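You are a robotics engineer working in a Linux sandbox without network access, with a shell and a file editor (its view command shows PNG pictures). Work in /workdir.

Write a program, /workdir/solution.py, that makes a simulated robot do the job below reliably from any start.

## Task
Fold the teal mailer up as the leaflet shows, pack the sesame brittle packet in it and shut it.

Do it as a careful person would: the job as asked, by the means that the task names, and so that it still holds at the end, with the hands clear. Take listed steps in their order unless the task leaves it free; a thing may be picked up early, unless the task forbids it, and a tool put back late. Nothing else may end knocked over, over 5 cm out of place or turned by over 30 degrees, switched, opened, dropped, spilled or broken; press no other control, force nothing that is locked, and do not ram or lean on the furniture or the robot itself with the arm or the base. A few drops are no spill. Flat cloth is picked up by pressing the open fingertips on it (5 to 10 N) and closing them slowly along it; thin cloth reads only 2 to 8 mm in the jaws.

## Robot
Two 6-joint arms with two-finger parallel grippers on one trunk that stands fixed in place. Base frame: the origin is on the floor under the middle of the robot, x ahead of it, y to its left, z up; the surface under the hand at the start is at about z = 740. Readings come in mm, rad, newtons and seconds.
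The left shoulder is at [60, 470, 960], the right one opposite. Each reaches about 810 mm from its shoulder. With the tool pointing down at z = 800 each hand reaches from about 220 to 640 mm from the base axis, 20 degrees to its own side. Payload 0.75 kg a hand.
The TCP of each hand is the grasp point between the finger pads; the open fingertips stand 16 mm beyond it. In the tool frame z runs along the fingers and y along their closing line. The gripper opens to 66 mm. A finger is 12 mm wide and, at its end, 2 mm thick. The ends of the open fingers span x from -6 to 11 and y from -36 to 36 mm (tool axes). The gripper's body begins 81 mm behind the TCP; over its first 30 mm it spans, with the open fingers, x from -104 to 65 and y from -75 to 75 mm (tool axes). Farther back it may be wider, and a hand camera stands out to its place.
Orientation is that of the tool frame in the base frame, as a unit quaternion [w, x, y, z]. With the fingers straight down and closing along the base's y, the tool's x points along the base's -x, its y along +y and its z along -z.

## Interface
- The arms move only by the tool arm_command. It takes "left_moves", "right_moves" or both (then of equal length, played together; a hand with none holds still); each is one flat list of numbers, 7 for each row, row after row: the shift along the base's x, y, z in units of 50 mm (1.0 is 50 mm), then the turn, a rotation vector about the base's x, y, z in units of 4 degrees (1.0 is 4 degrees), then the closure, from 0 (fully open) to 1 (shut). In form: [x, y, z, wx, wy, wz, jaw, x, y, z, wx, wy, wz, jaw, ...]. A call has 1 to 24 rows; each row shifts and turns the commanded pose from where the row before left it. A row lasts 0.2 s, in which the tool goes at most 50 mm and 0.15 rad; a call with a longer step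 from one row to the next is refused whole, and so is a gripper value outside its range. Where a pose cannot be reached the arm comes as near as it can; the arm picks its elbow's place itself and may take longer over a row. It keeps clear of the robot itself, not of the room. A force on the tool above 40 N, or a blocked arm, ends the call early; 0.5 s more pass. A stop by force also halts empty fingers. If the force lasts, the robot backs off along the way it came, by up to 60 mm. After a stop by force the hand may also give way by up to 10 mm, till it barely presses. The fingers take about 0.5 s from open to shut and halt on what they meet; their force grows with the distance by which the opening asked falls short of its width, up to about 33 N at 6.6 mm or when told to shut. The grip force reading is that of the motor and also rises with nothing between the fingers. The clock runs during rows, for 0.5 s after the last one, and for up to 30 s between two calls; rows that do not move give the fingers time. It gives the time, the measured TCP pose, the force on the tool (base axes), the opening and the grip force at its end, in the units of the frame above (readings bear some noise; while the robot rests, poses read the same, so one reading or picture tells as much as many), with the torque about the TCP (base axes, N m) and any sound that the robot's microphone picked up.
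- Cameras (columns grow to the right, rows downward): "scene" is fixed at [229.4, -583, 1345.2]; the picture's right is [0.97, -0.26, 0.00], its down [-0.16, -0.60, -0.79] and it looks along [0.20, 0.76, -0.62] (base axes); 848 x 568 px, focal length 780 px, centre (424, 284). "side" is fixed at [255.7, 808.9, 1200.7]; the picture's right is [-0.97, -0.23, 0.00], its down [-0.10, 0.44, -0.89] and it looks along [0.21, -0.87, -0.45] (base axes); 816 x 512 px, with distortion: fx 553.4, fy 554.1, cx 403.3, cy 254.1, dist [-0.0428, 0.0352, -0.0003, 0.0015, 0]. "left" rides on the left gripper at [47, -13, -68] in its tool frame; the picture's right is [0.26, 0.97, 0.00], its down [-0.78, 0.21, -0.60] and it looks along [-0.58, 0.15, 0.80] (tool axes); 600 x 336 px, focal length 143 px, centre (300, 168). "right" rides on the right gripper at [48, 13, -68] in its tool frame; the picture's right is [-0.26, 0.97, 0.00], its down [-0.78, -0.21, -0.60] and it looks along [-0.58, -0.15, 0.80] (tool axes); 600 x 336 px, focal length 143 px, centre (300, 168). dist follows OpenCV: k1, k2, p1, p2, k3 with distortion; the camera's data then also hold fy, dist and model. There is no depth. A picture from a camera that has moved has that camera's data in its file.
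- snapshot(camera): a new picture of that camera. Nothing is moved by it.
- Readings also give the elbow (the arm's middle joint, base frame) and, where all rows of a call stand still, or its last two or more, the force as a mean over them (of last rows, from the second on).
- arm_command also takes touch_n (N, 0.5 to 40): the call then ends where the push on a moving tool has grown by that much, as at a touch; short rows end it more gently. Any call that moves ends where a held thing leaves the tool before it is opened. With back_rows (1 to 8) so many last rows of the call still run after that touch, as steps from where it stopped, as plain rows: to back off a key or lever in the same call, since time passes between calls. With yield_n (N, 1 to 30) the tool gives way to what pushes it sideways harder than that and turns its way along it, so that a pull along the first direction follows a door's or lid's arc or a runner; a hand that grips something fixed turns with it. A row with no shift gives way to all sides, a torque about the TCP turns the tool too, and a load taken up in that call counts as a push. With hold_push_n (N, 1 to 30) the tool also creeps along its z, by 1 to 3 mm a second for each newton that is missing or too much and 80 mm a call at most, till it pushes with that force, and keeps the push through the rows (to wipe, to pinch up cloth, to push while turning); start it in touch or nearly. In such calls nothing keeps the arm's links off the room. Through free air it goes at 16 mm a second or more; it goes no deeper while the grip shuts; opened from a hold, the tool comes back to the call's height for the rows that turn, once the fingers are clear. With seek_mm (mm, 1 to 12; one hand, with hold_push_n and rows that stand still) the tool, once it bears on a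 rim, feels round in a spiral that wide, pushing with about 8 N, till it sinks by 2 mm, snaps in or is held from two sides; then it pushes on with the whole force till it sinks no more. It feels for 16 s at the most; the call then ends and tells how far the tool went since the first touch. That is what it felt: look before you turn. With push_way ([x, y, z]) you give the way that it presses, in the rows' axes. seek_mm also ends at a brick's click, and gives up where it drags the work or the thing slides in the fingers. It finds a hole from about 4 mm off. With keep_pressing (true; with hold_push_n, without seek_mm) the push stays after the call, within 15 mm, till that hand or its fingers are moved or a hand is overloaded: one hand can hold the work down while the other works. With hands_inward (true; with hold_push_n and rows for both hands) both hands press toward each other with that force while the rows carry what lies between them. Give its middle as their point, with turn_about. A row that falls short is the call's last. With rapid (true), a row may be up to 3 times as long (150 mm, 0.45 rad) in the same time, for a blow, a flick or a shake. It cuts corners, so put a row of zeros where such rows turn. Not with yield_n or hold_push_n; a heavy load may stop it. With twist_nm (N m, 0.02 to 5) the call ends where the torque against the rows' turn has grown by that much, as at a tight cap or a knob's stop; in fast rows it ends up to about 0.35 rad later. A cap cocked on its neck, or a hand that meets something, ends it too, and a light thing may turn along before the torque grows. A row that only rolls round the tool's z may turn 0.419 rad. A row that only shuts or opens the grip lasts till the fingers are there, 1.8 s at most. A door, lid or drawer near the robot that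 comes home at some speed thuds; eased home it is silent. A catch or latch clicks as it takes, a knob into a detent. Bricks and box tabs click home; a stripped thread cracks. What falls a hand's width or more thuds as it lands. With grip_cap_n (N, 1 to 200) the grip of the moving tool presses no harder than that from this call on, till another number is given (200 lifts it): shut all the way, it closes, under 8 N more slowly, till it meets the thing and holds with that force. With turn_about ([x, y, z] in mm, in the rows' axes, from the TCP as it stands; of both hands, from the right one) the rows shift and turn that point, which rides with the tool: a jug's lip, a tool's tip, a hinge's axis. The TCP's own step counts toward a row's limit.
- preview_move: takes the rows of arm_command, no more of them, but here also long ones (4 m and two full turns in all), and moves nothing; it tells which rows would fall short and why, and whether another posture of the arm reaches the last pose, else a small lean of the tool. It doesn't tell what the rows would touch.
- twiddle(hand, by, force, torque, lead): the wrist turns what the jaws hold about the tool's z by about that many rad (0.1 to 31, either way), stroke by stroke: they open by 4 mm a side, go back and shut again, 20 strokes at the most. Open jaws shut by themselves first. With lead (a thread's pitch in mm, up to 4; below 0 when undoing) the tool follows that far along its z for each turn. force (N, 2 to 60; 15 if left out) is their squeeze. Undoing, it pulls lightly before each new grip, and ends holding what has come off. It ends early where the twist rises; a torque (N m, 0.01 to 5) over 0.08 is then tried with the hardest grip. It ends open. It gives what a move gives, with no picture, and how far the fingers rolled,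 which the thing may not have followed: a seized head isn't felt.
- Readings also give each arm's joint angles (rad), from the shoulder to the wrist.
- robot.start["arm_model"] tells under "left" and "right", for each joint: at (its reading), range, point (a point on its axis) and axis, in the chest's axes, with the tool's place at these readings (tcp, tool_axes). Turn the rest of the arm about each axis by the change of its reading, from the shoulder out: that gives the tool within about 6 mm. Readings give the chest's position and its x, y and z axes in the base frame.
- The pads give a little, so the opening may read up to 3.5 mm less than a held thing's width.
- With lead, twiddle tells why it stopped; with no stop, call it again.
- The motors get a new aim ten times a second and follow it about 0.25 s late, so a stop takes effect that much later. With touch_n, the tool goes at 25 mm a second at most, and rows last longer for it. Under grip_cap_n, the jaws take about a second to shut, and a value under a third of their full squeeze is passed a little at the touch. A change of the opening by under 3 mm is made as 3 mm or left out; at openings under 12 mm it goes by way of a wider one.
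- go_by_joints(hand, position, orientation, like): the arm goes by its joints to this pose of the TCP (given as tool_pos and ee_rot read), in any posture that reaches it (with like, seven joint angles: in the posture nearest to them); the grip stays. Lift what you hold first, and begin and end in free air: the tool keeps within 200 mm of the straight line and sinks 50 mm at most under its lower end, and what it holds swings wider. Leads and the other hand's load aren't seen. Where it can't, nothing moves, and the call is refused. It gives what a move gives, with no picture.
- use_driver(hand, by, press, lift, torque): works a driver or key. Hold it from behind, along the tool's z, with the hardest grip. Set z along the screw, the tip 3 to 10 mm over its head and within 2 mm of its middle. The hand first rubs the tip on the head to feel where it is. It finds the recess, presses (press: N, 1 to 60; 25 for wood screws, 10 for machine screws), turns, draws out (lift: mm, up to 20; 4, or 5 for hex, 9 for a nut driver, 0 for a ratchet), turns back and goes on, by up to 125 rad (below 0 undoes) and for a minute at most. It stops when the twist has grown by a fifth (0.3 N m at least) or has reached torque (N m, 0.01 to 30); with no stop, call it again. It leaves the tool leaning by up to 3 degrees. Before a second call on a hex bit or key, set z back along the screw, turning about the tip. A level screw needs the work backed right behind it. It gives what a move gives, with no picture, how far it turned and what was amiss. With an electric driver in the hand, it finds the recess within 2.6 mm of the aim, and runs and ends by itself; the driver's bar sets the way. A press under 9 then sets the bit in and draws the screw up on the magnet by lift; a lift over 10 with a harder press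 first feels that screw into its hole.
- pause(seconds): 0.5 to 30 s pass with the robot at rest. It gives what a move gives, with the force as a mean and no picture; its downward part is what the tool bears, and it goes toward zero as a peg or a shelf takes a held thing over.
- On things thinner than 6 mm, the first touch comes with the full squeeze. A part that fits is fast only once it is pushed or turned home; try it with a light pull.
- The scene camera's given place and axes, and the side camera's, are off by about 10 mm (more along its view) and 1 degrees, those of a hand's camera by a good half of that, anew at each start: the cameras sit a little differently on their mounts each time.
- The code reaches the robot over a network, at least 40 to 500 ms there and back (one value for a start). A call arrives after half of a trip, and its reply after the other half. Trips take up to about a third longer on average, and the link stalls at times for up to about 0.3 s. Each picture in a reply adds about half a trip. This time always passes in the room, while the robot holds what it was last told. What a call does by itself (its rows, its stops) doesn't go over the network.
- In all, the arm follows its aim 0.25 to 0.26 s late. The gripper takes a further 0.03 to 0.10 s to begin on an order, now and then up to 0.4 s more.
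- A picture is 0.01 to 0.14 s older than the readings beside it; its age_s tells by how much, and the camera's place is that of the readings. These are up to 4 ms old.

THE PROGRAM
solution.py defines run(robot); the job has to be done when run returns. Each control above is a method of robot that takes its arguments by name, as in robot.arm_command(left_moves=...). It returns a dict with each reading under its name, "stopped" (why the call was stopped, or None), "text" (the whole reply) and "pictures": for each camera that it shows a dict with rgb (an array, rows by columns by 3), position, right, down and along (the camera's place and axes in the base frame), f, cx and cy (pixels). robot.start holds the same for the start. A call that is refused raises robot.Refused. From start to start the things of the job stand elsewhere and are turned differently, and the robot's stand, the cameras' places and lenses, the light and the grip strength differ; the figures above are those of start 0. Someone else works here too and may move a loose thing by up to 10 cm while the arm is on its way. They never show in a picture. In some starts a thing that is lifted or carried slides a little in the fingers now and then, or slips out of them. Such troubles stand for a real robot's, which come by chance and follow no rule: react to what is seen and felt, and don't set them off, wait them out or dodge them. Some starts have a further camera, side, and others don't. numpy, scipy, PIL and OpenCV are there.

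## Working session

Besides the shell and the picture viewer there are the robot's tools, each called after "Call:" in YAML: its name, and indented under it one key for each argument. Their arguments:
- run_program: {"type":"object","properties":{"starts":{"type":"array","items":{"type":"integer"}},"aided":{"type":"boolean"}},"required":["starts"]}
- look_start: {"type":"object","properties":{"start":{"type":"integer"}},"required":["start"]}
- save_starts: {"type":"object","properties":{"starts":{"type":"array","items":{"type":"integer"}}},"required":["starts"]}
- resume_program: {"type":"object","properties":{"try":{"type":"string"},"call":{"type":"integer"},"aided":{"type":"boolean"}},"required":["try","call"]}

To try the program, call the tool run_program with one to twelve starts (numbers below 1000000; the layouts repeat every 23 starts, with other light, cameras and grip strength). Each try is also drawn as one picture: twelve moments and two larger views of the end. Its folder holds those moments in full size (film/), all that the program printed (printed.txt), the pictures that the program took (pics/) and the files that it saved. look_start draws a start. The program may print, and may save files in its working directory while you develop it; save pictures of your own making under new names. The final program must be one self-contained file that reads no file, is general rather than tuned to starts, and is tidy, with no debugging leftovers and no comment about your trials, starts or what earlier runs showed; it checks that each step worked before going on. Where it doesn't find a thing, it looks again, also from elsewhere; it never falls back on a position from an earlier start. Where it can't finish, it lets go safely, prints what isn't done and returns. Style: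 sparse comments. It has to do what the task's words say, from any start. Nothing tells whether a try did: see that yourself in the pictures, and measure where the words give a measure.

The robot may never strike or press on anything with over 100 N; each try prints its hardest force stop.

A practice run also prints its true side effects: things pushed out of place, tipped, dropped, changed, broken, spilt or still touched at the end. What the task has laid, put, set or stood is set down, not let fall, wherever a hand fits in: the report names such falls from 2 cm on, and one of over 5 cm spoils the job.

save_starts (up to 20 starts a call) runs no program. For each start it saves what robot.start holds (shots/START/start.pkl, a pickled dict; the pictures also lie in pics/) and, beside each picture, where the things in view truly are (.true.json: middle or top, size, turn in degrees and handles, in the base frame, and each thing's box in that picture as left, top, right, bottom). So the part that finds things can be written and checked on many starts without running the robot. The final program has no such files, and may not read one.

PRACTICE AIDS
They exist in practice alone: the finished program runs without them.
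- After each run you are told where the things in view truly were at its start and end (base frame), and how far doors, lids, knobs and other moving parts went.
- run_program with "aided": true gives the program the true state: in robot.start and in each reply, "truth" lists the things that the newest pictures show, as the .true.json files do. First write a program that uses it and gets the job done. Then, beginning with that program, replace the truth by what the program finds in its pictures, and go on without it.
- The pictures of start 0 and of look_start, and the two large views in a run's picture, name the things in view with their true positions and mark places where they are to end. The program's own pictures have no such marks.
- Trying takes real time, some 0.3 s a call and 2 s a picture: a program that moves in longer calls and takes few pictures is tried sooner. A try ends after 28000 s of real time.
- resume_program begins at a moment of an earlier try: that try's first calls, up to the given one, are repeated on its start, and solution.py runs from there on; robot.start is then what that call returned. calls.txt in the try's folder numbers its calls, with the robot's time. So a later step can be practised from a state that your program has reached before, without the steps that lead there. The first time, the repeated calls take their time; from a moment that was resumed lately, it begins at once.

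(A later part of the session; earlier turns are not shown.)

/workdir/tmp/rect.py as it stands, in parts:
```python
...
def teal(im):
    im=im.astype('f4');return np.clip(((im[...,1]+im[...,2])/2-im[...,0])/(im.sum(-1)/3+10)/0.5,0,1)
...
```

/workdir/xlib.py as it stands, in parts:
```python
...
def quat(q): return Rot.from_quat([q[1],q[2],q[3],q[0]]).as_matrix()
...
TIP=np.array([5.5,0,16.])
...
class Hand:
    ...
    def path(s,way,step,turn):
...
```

View /workdir/tmp/m.png

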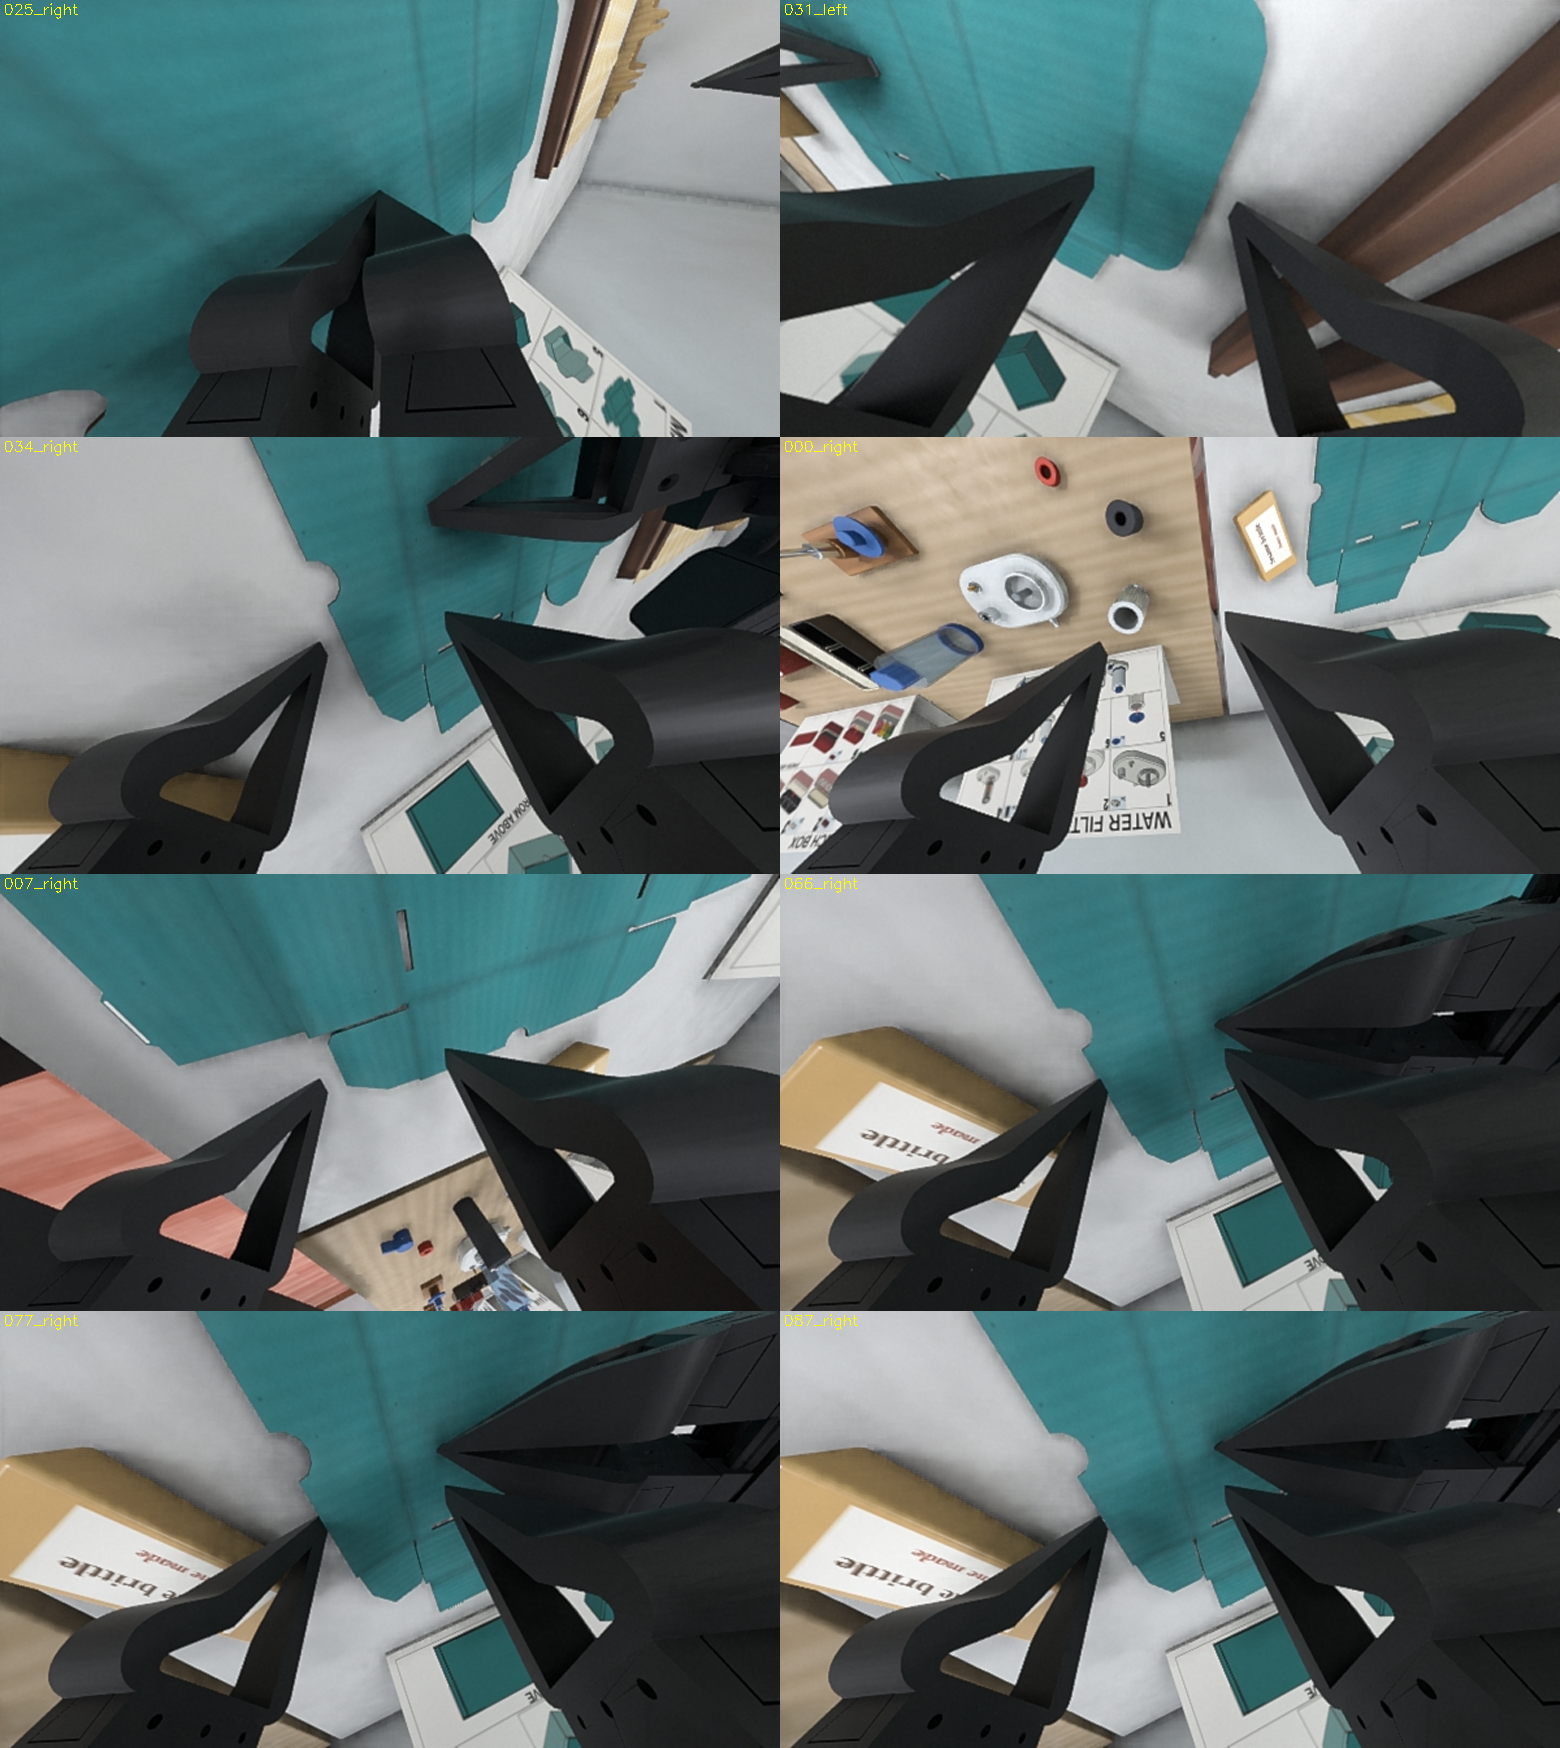

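```bash
cd /workdir && cat > vis.py <<'E'
import numpy as np, cv2
from scipy.spatial.transform import Rotation as Rot
def rv(v): return Rot.from_rotvec(v).as_matrix()
TABLE=740.; HALF=1.35
def panels():
    def sym(p): return p+[(-u,v) for u,v in p[::-1]]
    def arc(u,v,r,a,b): return [(u+r*np.cos(t),v+r*np.sin(t)) for t in np.radians(np.linspace(a,b,5))]
    P={'base':(None,None,None,sym([(85.9,-54),(85.9,54)])),
       'front':('base',(0,-54),(0,-1),sym([(83.5,-54),(83.5,-107.8)]+arc(0,-107.8,10.5,0,80))),
       'back':('base',(0,54),(0,1),sym([(83.5,54),(83.5,107)])),
       'lid':('back',(0,107),(0,1),sym([(75.3,107),(75.3,211.6)])),
       'tuck':('lid',(0,211.6),(0,1),sym([(70.4,211.6)]+arc(48.4,238.3,22,0,90)))}
    ear=[(82.4,57.5),(131,57.5),(133.3,60),(133.3,89.5),(108,104),(82.4,106)]
    inner=[(145.6,51.3),(198.5,48.5),(198.5,37.5),(202,36),(202,20.5),(198.5,19)]
    for s,k in ((-1,'-'),(1,'+')):
        def add(name,parent,u,p): P[name+k]=(parent,(s*u,0),(s,0),[(s*a,b) for a,b in p])
        add('fear','front',82.4,[(u,-v) for u,v in ear]); add('bear','back',82.4,ear)
        add('outer','base',85.9,[(85.9,55.5),(138.8,55.5),(138.8,-55.5),(85.9,-55.5)])
        add('top','outer'+k,138.8,[(138.8,51.5),(145.6,51.5),(145.6,-51.5),(138.8,-51.5)])
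        add('inner','top'+k,145.6,inner+[(u,-v) for u,v in inner[::-1]])
        add('wing','lid',74.5,[(74.5,206.5),(119.3,191),(119.3,155),(105,131),(90,115),(77,109),(74.5,109)])
    out={}
    for n,(par,at,d,p) in P.items():
        p=np.array(p,float)
        if np.sum(p[:,0]*np.roll(p[:,1],-1)-p[:,1]*np.roll(p[:,0],-1))<0: p=p[::-1]
        out[n]=(par,par and np.array([*at,0.]),par and np.cross([*d,0.],[0,0,1]),np.c_[p,np.zeros(len(p))])
    return out
PANELS=panels(); NAMES=list(PANELS)
def rim(p,step=4):
    S=[];N=[]
    for a,b in zip(p,np.roll(p,-1,0)):
        L=np.linalg.norm(b-a); n=max(1,int(L/step)); t=(b-a)/L
        S+=[a+(b-a)*(k+.5)/n for k in range(n)]; N+=[(t[1],-t[0],0)]*n
    return np.array(S),np.array(N)
RIMS={n:rim(p[3]) for n,p in PANELS.items()}
def frames(pose,ang):
    F={'base':(rv([0,0,np.radians(pose[2])]),np.array([pose[0],pose[1],TABLE+HALF]))}
    for n,(par,at,ax,_) in PANELS.items():
        if par:
            R,t=F[par]; r=rv(ax*np.radians(ang.get(n,0))); F[n]=(R@r,t+R@(at-r@at))
    return F
class View:
    def __init__(s,c):
        s.p=np.array(c['position'],float); s.R=Rot.from_matrix(np.array([c['right'],c['down'],c['along']]).T).as_matrix()
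        s.f=np.array([c['f'],c.get('fy',c['f'])]); s.c=np.array([c['cx'],c['cy']],float); s.k=c.get('dist'); s.rgb=c['rgb']
        f=c['rgb'].astype('f4'); s.chroma=cv2.GaussianBlur((f[...,1]+f[...,2])/2-f[...,0],(0,0),.7); s.light=cv2.GaussianBlur(f.max(2),(0,0),.7)
        s.teal=(s.chroma>20)&(s.chroma>.3*s.light)&(np.abs(f[...,1]-f[...,2])<.6*s.chroma+6)
        s.pivot=s.p.copy(); s.p0,s.R0=s.p.copy(),s.R.copy(); s.d=np.zeros(6); s.sigma=np.array([10,10,10,.02,.02,.02])
    def move(s,d):
        s.d=d; r=rv(d[3:]); s.p=s.pivot+d[:3]+r@(s.p0-s.pivot); s.R=r@s.R0
    def px(s,P):
        c=(P-s.p)@s.R; x=c[...,:2]/np.maximum(c[...,2:],1)
        if s.k is not None:
            r=np.minimum((x*x).sum(-1,keepdims=True),2); x=x*(1+s.k[0]*r+s.k[1]*r*r)
        return x*s.f+s.c-.5
    def depth(s,P): return (P-s.p)@s.R[:,2]
def sample(im,p): return cv2.remap(im,p[...,0].astype('f4'),p[...,1].astype('f4'),cv2.INTER_LINEAR,borderValue=np.nan)
def inside(poly,q):
    a,b=poly[:,None,:2],np.roll(poly,-1,0)[:,None,:2]; dy=b[...,1]-a[...,1]
    return (((a[...,1]>q[:,1])!=(b[...,1]>q[:,1]))&(q[:,0]<a[...,0]+(q[:,1]-a[...,1])*(b[...,0]-a[...,0])/np.where(dy==0,1,dy))).sum(0)%2==1
def covered(F,eye,P):
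    hit=np.zeros(len(P),bool)
    for n,(R,t) in F.items():
        o=(eye-t)@R; d=(P-eye)@R; k=(np.sign(o[2])*HALF-o[2])/np.where(np.abs(d[:,2])<1e-9,1e-9,d[:,2])
        hit|=(k>0)&inside(PANELS[n][3],o+k[:,None]*d)
    return hit
def outline(v,F):
    P=[];N=[];T=[];I=[]
    for i,(n,(R,t)) in enumerate(F.items()):
        S,U=RIMS[n]; side=np.sign((v.p-t)@R[:,2])
        P.append((S+[0,0,side*HALF])@R.T+t); N.append(U@R.T); T.append(np.cross([0,0,1],U)@R.T); I+=[i]*len(S)
    P,N,T=map(np.vstack,(P,N,T)); I=np.array(I); x=v.px(P); h,w=v.teal.shape
    k=(v.depth(P)>15)&(x>2).all(1)&(x<[w-3,h-3]).all(1); P,N,T,I,x=P[k],N[k],T[k],I[k],x[k]
    t=v.px(P+T*.5)-x; n=t[:,::-1]*[1,-1]/np.linalg.norm(t,axis=1,keepdims=True); g=((v.px(P+N*.5)-x)*n).sum(1)*2; n*=np.sign(g)[:,None]
    out=np.minimum(2.5/np.maximum(np.abs(g),1e-3),25)[:,None]
    k=~covered(F,v.p,P+N*out)&~covered(F,v.p,P+N*out*.3)&(np.abs(g)>.1)
    return P[k],x[k],n[k],I[k]
def find_edges(v,x,n,reach):
    t=np.arange(-reach-5,reach+5.1,.5); Q=x[:,None]+t[None,:,None]*n[:,None]; C=sample(v.chroma,Q); L=sample(v.light,Q)
    a,b=C[:,6:-14],C[:,14:-6]; g=C[:,9:-11]-C[:,11:-9]; t=t[10:-10]
    ok=(a>20)&(a>.28*L[:,6:-14])&(b<.45*a)&(np.maximum(L[:,14:-6],L[:,20:])>.75*L[:,6:-14])&(g>.12*a)
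    ok[:,1:-1]&=(g[:,1:-1]>=g[:,:-2])&(g[:,1:-1]>g[:,2:]); ok[:,[0,-1]]=False
    j=np.argmin(np.where(ok,np.abs(t),1e9),1); i=np.arange(len(x)); found=ok[i,j]; j=np.clip(j,1,len(t)-2)
    l,m,r=g[i,j-1],g[i,j],g[i,j+1]
    with np.errstate(all='ignore'): return np.where(found,t[j]+.25*(l-r)/(l-2*m+r),0),found
def chain(n): return [n]+chain(PANELS[n][0]) if PANELS[n][0] else []
def fit(views,pose,ang,loose={},spose=(.01,.01,.01),reach=(24,16,10,6,4,3,3)):
    free=list(loose); x0=np.r_[pose,[ang.get(n,0) for n in free],np.zeros(6*len(views))]; m=3+len(free)
    x=np.r_[x0[:m],np.concatenate([v.d for v in views])]; sig=np.r_[spose,[loose[n] for n in free],np.concatenate([v.sigma for v in views])]
    for r in reach:
        ang={**ang,**dict(zip(free,x[3:m]))}; F=frames(x[:3],ang); rows=[];res=[];total=0
        for k,v in enumerate(views):
            P,u,n,I=outline(v,F); total+=len(P)
            if not len(P): continue
            e,ok=find_edges(v,u,n,r); P,u,n,I,e=P[ok],u[ok],n[ok],I[ok],e[ok]
            G=np.stack([((v.px(P+d*.2)-u)*n).sum(1)/.2 for d in np.eye(3)],1); J=np.zeros((len(P),len(x)))
            J[:,:2]=G[:,:2]; J[:,2]=np.cross(P-F['base'][1],G)[:,2]*np.pi/180
            for j,name in enumerate(free):
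                R,t=F[name]; _,at,ax,_=PANELS[name]; below=np.array([name in chain(a) for a in NAMES])[I]
                J[:,3+j]=below*(np.cross(P-R@at-t,G)@(R@ax))*np.pi/180
            J[:,m+6*k:m+6*k+6]=-np.c_[G,np.cross(P-v.pivot-v.d[:3],G)]; rows.append(J); res.append(e)
        if not rows: return x[:3],ang,dict(n=0,good=0,total=total,sd=sig[:m],rms=9)
        J=np.vstack(rows); e=np.concatenate(res); dx=np.zeros(len(x))
        for c in (r/2,r/4,r/6):
            c=max(c,.6); w=1/(1+((e-J@dx)/c)**2)**2/(4*c)**2
            A=J.T@(J*w[:,None])+np.diag(sig**-2.); dx=np.linalg.solve(A,J.T@(w*e)+(x0-x)/sig**2)
        x=x+dx
        for k,v in enumerate(views): v.move(x[m+6*k:m+6*k+6])
    e=e-J@dx; good=np.abs(e)<1.2
    return x[:3],{**ang,**dict(zip(free,x[3:m]))},dict(n=len(e),good=int(good.sum()),total=total,sd=np.sqrt(np.diag(np.linalg.inv(A))),rms=np.sqrt(np.mean(e[good]**2)) if good.any() else 9)
def draw(v,pose,ang,k=2):
    im=cv2.resize(v.rgb,None,fx=k,fy=k,interpolation=cv2.INTER_CUBIC); F=frames(pose,ang)
    for n,(R,t) in F.items():
        P=RIMS[n][0]@R.T+t+R[:,2]*HALF*np.sign((v.p-t)@R[:,2])
        for p in v.px(P[v.depth(P)>15]):
            if np.abs(p).max()<2000: cv2.circle(im,tuple(int(a) for a in (p+.5)*k),1,(255,255,0),-1)
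    P,u,n,I=outline(v,F)
    if len(P):
        e,ok=find_edges(v,u,n,3)
        for p,g in zip(u,ok&(np.abs(e)<1.2)): cv2.circle(im,tuple(int(a) for a in (p+.5)*k),2,(0,255,0) if g else (255,0,0),-1)
    return im[...,::-1]
E
cat > tmp/a3.py <<'E'
import sys; sys.path.insert(0,'/workdir')
from xlib import *; from vis import *; import json,time
np.set_printoptions(precision=1)
st,data=pickle.load(open('runs/005_start19/data.pkl','rb')); pose=json.load(open('tmp/true_poses.json'))
pose=pose['19'] if isinstance(pose,dict) else pose[19]; print(pose); out=[]; ims=[]
t=time.time()
for i,(h,cp,cR,r1,r,pic) in enumerate(data):
    if pic is None: continue
    v=View(pic); R=quat(r[h+'_ee_rot']); v.pivot=np.array(r[h+'_tool_pos'])+R@TIP; v.sigma=np.array([8,8,8,.07,.07,.07])
    _,_,q=fit([v],np.array(pose[:3]),{})
    out.append((h,r,v.p,v.R,v.p0,v.R0,q))
    if i%3==0: print(i,h[0],v.pivot.round(),'z',(R[:,2]*10).round(),'d',v.d[:3],np.degrees(v.d[3:]),q['good'],q['total'],'%.2f'%q['rms'],q['sd'][3:6])
    if len(out)%14==1: ims.append(draw(v,pose,{},1.3 if 0 else 1))
print(time.time()-t); pickle.dump(out,open('tmp/fits19.pkl','wb')); cv2.imwrite('tmp/m.png',np.vstack([np.hstack(ims[:2]),np.hstack(ims[2:4])]))
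E
python3 tmp/a3.py
```

```text
[420.14812167544534, -13.025792176431679, 0.0692537060432128]
0 r [333.  41. 858.] z [ 4.  3. -9.] d [ 1.7 10.4  5.6] [-0.3 -0.5 -3.1] 266 318 0.27 [0.8 0.7 0.6]
6 r [335.  45. 860.] z [ 4.  3. -9.] d [ 1.9 10.3  5.4] [-0.3 -0.5 -3.1] 266 321 0.29 [0.9 0.8 0.6]
9 r [468.  15. 809.] z [ 3.  3. -9.] d [ 1.  -9.1  0.4] [-0.5  0.1 -3. ] 144 219 0.23 [3.1 1.6 2.1]
18 r [363.  38. 787.] z [  0.   1. -10.] d [ 0.9 -1.9  3.3] [-0.4  0.  -3.1] 155 229 0.25 [1.  0.5 0.3]
21 r [385.  11. 840.] z [-0.  4. -9.] d [-3.2 -2.   2.8] [-0.2  0.  -2.9] 228 277 0.30 [1.5 0.8 0.8]
27 r [382.   9. 840.] z [-0.  4. -9.] d [-3.5 -1.7  2.8] [-0.2  0.  -2.9] 226 277 0.33 [1.5 0.8 0.8]
30 r [443.  -9. 780.] z [ -1.   2. -10.] d [ 1.4 -8.3  2.6] [-0.4  0.2 -3. ] 188 299 0.25 [0.8 0.6 0.4]
39 r [410. -35. 785.] z [  2.   2. -10.] d [-4.2 -5.   1.9] [-0.5  0.1 -3.1] 232 344 0.30 [1.1 0.2 0.4]
42 r [439.  -9. 849.] z [ 0.  4. -9.] d [-4.5 -0.3  4.2] [ 0.1 -0.3 -2.8] 181 229 0.28 [1.3 2.  1.4]
48 r [440.  -9. 849.] z [ 0.  4. -9.] d [-4.4 -0.5  4.5] [ 0.1 -0.3 -2.8] 181 229 0.28 [1.3 2.  1.4]
51 l [469. -20. 779.] z [ 3. -5. -8.] d [-0.9 -2.6 -3.3] [ 0.  -1.3 -1.7] 93 168 0.46 [4.  4.2 1.3]
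54 l [469. -23. 798.] z [ 3. -5. -8.] d [ 0.  -1.5 -3.4] [-0.4 -1.4 -1.7] 96 163 0.38 [2.9 3.7 1.1]
57 l [407. -58. 821.] z [ 4. -1. -9.] d [ 1.   7.2 -7.5] [ 1.   1.  -4.8] 210 298 0.31 [1.  0.6 0.6]
66 l [433.  41. 783.] z [ 4. -5. -8.] d [ 2.5 -1.4 -4. ] [ 2.  -0.4 -2.5] 105 181 0.30 [5.5 3.4 2.2]
69 l [390.  37. 835.] z [  0.  -2. -10.] d [ 5.6  2.4 -5. ] [ 0.1  0.3 -4.9] 156 228 0.30 [2.1 1.8 0.8]
75 l [386.  36. 818.] z [ -0.  -2. -10.] d [ 5.5  2.9 -5.3] [ 0.   0.4 -4.9] 150 242 0.31 [1.8 1.4 0.7]
78 l [340. -10. 769.] z [ 2. -2. -9.] d [ 4.8  3.3 -7.7] [ 1.1 -0.1 -3.4] 134 238 0.39 [1.8 4.6 1.8]
87 l [336.  -1. 802.] z [ 4. -2. -9.] d [ 5.7  2.2 -5.7] [ 2.   0.1 -2.3] 138 252 0.45 [1.9 5.  2.4]
90 l [344.  23. 796.] z [ 4. -4. -8.] d [ 2.9  1.7 -5.5] [ 1.9 -1.2 -1.9] 120 244 0.41 [4.  4.4 1.5]
96 l [344.  21. 795.] z [ 4. -4. -8.] d [ 2.9  1.4 -5.7] [ 1.9 -1.2 -1.9] 117 243 0.39 [4.  4.6 1.5]
2.8874285221099854
```

View /workdir/tmp/m.png

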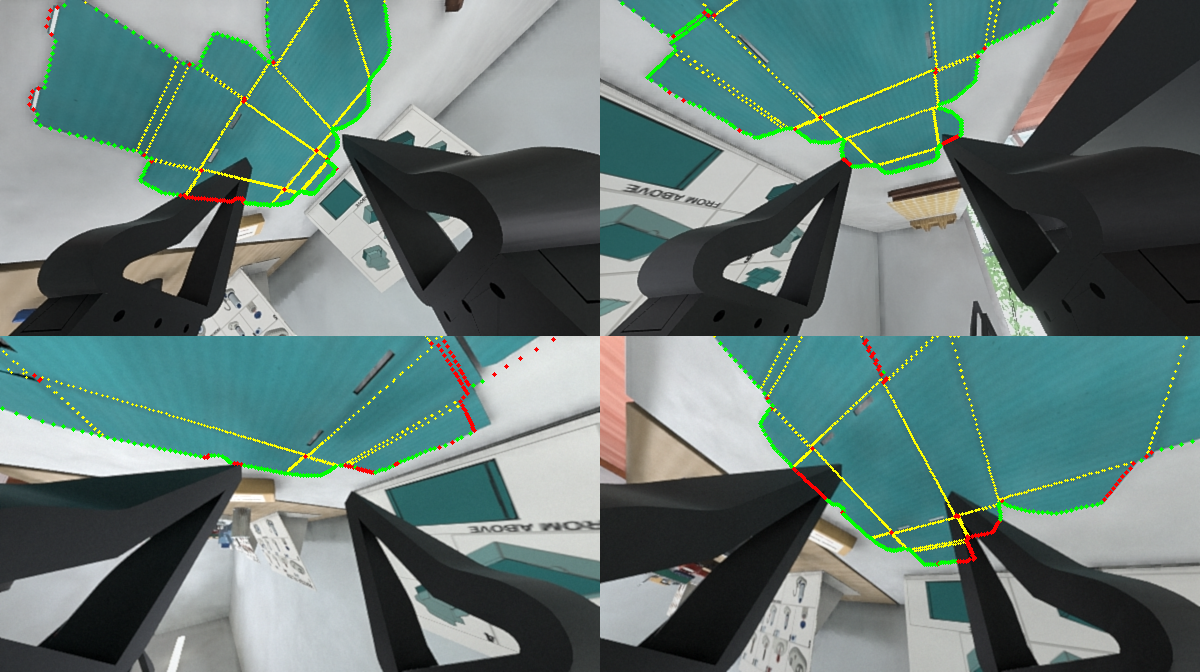

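```bash
cd /workdir; ls; wc -l *.py; cat xlib.py
```

```text
__pycache__
dry.py
hull.py
kin.py
ortho.py
pics
runs
shots
solution.py
start0
tmp
tools.py
vis.py
xlib.py
   49 dry.py
   24 hull.py
   28 kin.py
   17 ortho.py
   25 solution.py
   18 tools.py
  121 vis.py
  153 xlib.py
  435 total
import numpy as np, cv2, pickle
from scipy.spatial.transform import Rotation as Rot
from kin import *
np.set_printoptions(precision=1,suppress=True,linewidth=200)
def unit(v): v=np.asarray(v,float); return v/np.linalg.norm(v)
def quat(q): return Rot.from_quat([q[1],q[2],q[3],q[0]]).as_matrix()
def rv(v): return Rot.from_rotvec(v).as_matrix()
def lg(R): return Rot.from_matrix(R).as_rotvec()
def frame(z,y):
    z=unit(z); y=np.asarray(y,float); y=unit(y-z*(y@z)); return np.stack([np.cross(y,z),y,z],1)
H=('left','right'); D=np.radians
TIP=np.array([5.5,0,16.])
DB=np.array([2.4,19,6,3,3,3])/1000
KP=np.array([220,235,260,75,100,30.])
class Hand:
    def __init__(s,start,h):
        s.h=h; s.a=Arm(start,h); s.tip=TIP.copy()
        s.read(start); s.cp=np.array(start[h+'_tool_pos']); s.cR=quat(start[h+'_ee_rot'])
        s.q=s.qm.copy(); s.s=np.zeros(6); s.b=np.zeros(6); s.db=DB.copy(); s.j=float(start[h+'_opening']<33); s.push=np.zeros(3)
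    def read(s,r):
        s.mp=np.array(r[s.h+'_tool_pos']); s.mR=quat(r[s.h+'_ee_rot'])
        s.qm,_=s.a.ik(s.mp,s.mR,np.array(r[s.h+'_joint angles'])[J6]); s.F=np.array(r[s.h+'_wrist_force'])
    def at(s): return s.mp+s.mR@s.tip
    def goal(s):
        p,R=s.a.fk(s.q); return p+R@s.tip,R
    def path(s,way,step,turn):
        p,R=s.goal(); j=s.j; q=s.q; out=[]; f=s.push
        for w in way:
            w=list(w)+[None]*4
            p1=p if w[0] is None else np.asarray(w[0],float); R1=R if w[1] is None else w[1]; j1=j if w[2] is None else w[2]
            f1=f if w[3] is None else np.asarray(w[3],float)
            a=lg(R1@R.T); d=np.linalg.norm(p1-p)+20*np.linalg.norm(a)
            n=max(1,int(np.ceil(d/step)),int(np.ceil(np.linalg.norm(a)/turn)))
            for k in range(1,n+1):
                Rk=rv(a*k/n)@R; q,e=s.a.ik(p+(p1-p)*k/n-Rk@s.tip,Rk,q)
                if e>1: raise Exception(f'unreachable {s.h} {p1} {e} {q}')
                out.append((q,j1,f+(f1-f)*k/n))
            p,R,j,f=p1,R1,j1,f1
        return out
    def row(s,q,j,f=None):
        if f is not None: s.push=f.copy()
        p,R,J,_=s.a.fk(q,True); Jt=J[:3]+np.cross(J[3:].T,R@s.tip).T; p,R=s.a.fk(q+s.b+s.db*s.s+Jt.T@s.push/1000/KP); r=[*((p-s.cp)/50),*(lg(R@s.cR.T)/D(4)),j]; s.cp,s.cR,s.j=p,R,j; return r
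class X:
    def __init__(s,robot):
        s.r=robot; s.last=robot.start; s.log=open('log.txt','w'); s.truth={}
        s.H={h:Hand(robot.start,h) for h in H}; s.L,s.R=s.H['left'],s.H['right']
        s.upd(robot.start); s.n=0; s.calls=0; s.quiet=False
    def upd(s,r):
        for t in r.get('truth',[]): s.truth[t['name'].replace('teal mailer ','')]=t
    def P(s,*a): print(*a,file=s.log,flush=True)
    def play(s,paths,learn=False,**kw):
        n=max(len(v) for v in paths.values()); rows={}; moved={}
        for h,P in paths.items():
            a=s.H[h]; P=P+[P[-1]]*(n-len(P)); Q=[a.q]+[p[0] for p in P]; dq=np.diff(Q,axis=0)
            sg=lambda k: np.where(np.abs(dq[min(k,n-1)])>3e-4,np.sign(dq[min(k,n-1)]),a.s)
            a.s=sg(0); R=[a.row(a.q,a.j)]; run=np.zeros(6)
            for k in range(n):
                new=sg(k); run=np.where(new==a.s,run,0)+np.abs(dq[k]); a.s=new; R.append(a.row(*P[k]))
            a.q=Q[-1]; moved[h]=run>.004; rows[h]=R
        cuts=[int(max(max(np.linalg.norm(R[k][:3]),np.linalg.norm(R[k][3:6])*D(4)/.15) for R in rows.values())*1.01)+1 for k in range(n+1)]
        rows={h:[[*(np.array(r[:6])/c),r[6]] for r,c in zip(R,cuts) for _ in range(c)] for h,R in rows.items()}
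        for i in range(0,sum(cuts),24):
            r=s.r.arm_command(**{h+'_moves':[float(x) for row in rows[h][i:i+24] for x in row] for h in rows},**kw); s.last=r; s.calls+=1; s.upd(r)
            if r['stopped']: s.P('STOP',r['stopped']); raise Exception('stop')
            ex=[l for l in r['text'].split('\n') if not l.startswith(('left_','right_','time','chest','left joints','right joints'))]
            if ex: s.P('  >',ex)
            if 'out of reach' in r['text']: raise Exception('reach')
        for a in s.H.values(): a.read(r)
        with open('trace.pkl','ab') as f: pickle.dump([(h,a.a.ik(a.cp,a.cR,a.qm)[0],a.qm,a.F,r[h+'_torque'],a.q,a.s,a.b,a.push) for h,a in s.H.items() if h in paths],f)
        for h in paths:
            a=s.H[h]; p,R=a.goal()
            if not s.quiet: s.P(' ',s.calls,h[0],'to',p,'err',a.at()-p,'F',a.F,s.ang() if 'teal mailer' in s.truth else '')
            if learn: a.b+=np.where(moved[h],a.q-a.qm,0)
        return r
    def go(s,left=None,right=None,step=24,turn=.1,learn=False,**kw):
        return s.play({h:s.H[h].path(w,step,turn) for h,w in zip(H,(left,right)) if w},learn,**kw)
    def fix(s,h,n=3,tol=.7):
        a=s.H[h]; q=a.q.copy()
        for i in range(n):
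            if np.linalg.norm(a.at()-a.goal()[0])<tol: break
            a.q=a.qm.copy(); s.play({h:[(q,a.j)]*2}); a.b+=.7*(q-a.qm)
    def touch(s,h,depth=4):
        a=s.H[h]
        for i in range(8):
            z=a.at()[2]; s.go(**{h:[(a.goal()[0]-[0,0,depth],)]},step=2)
            if a.at()[2]-a.goal()[0][2]>2.5 and z-a.at()[2]<1.2: break
        a.q=a.qm.copy(); s.P('touch',h,a.at()); return a.at()
    def snap(s,c):
        r=s.r.snapshot(camera=c); s.upd(r); s.n+=1; s.calls+=1
        pickle.dump((r,s.last),open(f'snap{s.n:03d}_{c}.pkl','wb'))
        return r['pictures'][c]
    def ang(s): return {k:v['now'] for k,v in s.truth.items() if 'now' in v and abs(v['now'])>.9}, s.truth['teal mailer']['centre'][:2],s.truth['teal mailer']['yaw']
import os
def fake(r): return type(r).__name__=='Fake'
def Rz(a): return rv([0,0,D(a)])
def sc(t): return np.sin(D(t)),np.cos(D(t))
LOW=np.array([5.5,-33,16.]); UP=np.array([5.5,33,16.])
class Y(X):
    def __init__(s,robot,resume=None):
        if resume:
            d=pickle.load(open(f'/workdir/tmp/ck/{resume}.pkl','rb')); s.__dict__.update(d); s.r=robot; s.log=open('log.txt','w')
            if fake(robot): robot.restore(s)
        else: X.__init__(s,robot); s.sync()
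        s.quiet=True
    def ck(s,name):
        s.P('CK',name,s.calls)
        if fake(s.r): return
        os.makedirs('/workdir/tmp/ck',exist_ok=True); pickle.dump({k:v for k,v in s.__dict__.items() if k not in('r','log')},open(f'/workdir/tmp/ck/{name}.pkl','wb'))
    def sync(s,pose=None):
        m=s.truth['teal mailer']; p=pose or (*m['centre'][:2],m['yaw']); s.c=np.array([p[0],p[1],740.]); s.yaw=p[2]; s.M=Rz(p[2])
    def seen(s,pose=None):
        if not fake(s.r): s.sync()
        elif pose: s.sync(pose)
    def W(s,*p): return s.c+s.M@np.array(p,float)
    def V(s,*p): return s.M@np.array(p,float)
    def lean(s,az,tilt,y):
        a,b=sc(az); t,c=sc(tilt); return s.M@frame([-b*t,-a*t,-c],[*sc(y)[::-1],0])
    def loc(s,h): return s.M.T@(s.H[h].at()-s.c)
    def hold(s,h,f=20):
        a=s.H[h]; s.touch(h,3); a.s=a.s*0; a.push=np.array([0,0,-f*1.]); s.go(**{h:[(None,)]*2})
        if abs(a.F[2]-f)>3: a.push[2]+=a.F[2]-f; s.go(**{h:[(None,)]*2})
        s.P('hold',h,a.F)
    def off(s,h,dz=25):
        a=s.H[h]; a.push=np.zeros(3); a.q=a.qm.copy(); s.go(**{h:[(a.goal()[0]+[0,0,dz],)]})
    def say(s,tag,h=None):
        ab=lambda k:''.join(w[0] for w in k.split()).upper() if ' ' in k else k
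        a,c,y=s.ang(); s.P(tag,' '.join(f'{ab(k)}={v:.0f}' for k,v in a.items()),'@',*[int(v) for v in c],int(y),'tilt',s.truth['teal mailer'].get('tilt'),*(['tip',s.loc(h),'F',s.M.T@s.H[h].F] if h else []))
    def raw(s,ways,step=12,**kw):
        P={h:s.H[h].path(w,step,.1) for h,w in ways.items()}; n=max(map(len,P.values())); rows={}
        for h,p in P.items():
            a=s.H[h]; p0,R0=a.a.fk(a.q); rows[h]=[]
            for k in range(n):
                q,j,_=p[min(len(p)-1,round((k+1)*len(p)/n)-1)] if round((k+1)*len(p)/n)>0 else (a.q,a.j,0)
                p1,R1=a.a.fk(q); rows[h]+=[*((p1-p0)/50),*(lg(R1@R0.T)/D(4)),j]; a.cp=a.cp+p1-p0; a.cR=R1@R0.T@a.cR; p0,R0=p1,R1
            a.q,a.j=q,j
        for i in range(0,n,24):
            r=s.r.arm_command(**{h+'_moves':[float(v) for v in rows[h][i*7:i*7+168]] for h in rows},**kw); s.got(r)
        return r
    def got(s,r):
        s.last=r; s.calls+=1; s.upd(r)
        ex=[l for l in r['text'].split('\n') if not l.startswith(('left_','right_','time','chest','left joints','right joints'))]
        if ex: s.P('  >',ex)
        for a in s.H.values(): a.read(r)
    def jump(s,h,p,R):
        a=s.H[h]; q,e=a.a.ik(p-R@a.tip,R,a.qm); a.s=np.sign(q-a.qm); a.q=q; a.push=np.zeros(3); a.cp,a.cR=a.a.fk(q+a.b+a.db*a.s); w=Rot.from_matrix(a.cR).as_quat()
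        s.got(s.r.go_by_joints(hand=h,position=[float(v) for v in a.cp],orientation=[float(v) for v in w[[3,0,1,2]]],like=[float(v) for v in np.insert(q,2,0)]))
        s.P('jump',h,'err',a.at()-p)
    def hover(s,h,u,v,R,j,tip,z=6,via=None):
        a=s.H[h]; a.push=np.zeros(3); a.tip=tip.copy()
        s.go(**{h:(via or [])+[(s.W(u,v,z+45),R,j),(s.W(u,v,z+18),)]},learn=True)
        s.go(**{h:[(s.W(u,v,z),)]},step=4,learn=True); s.fix(h,2,1.2)
    def radial(s,h,d,f,n=3):
        a=s.H[h]
```

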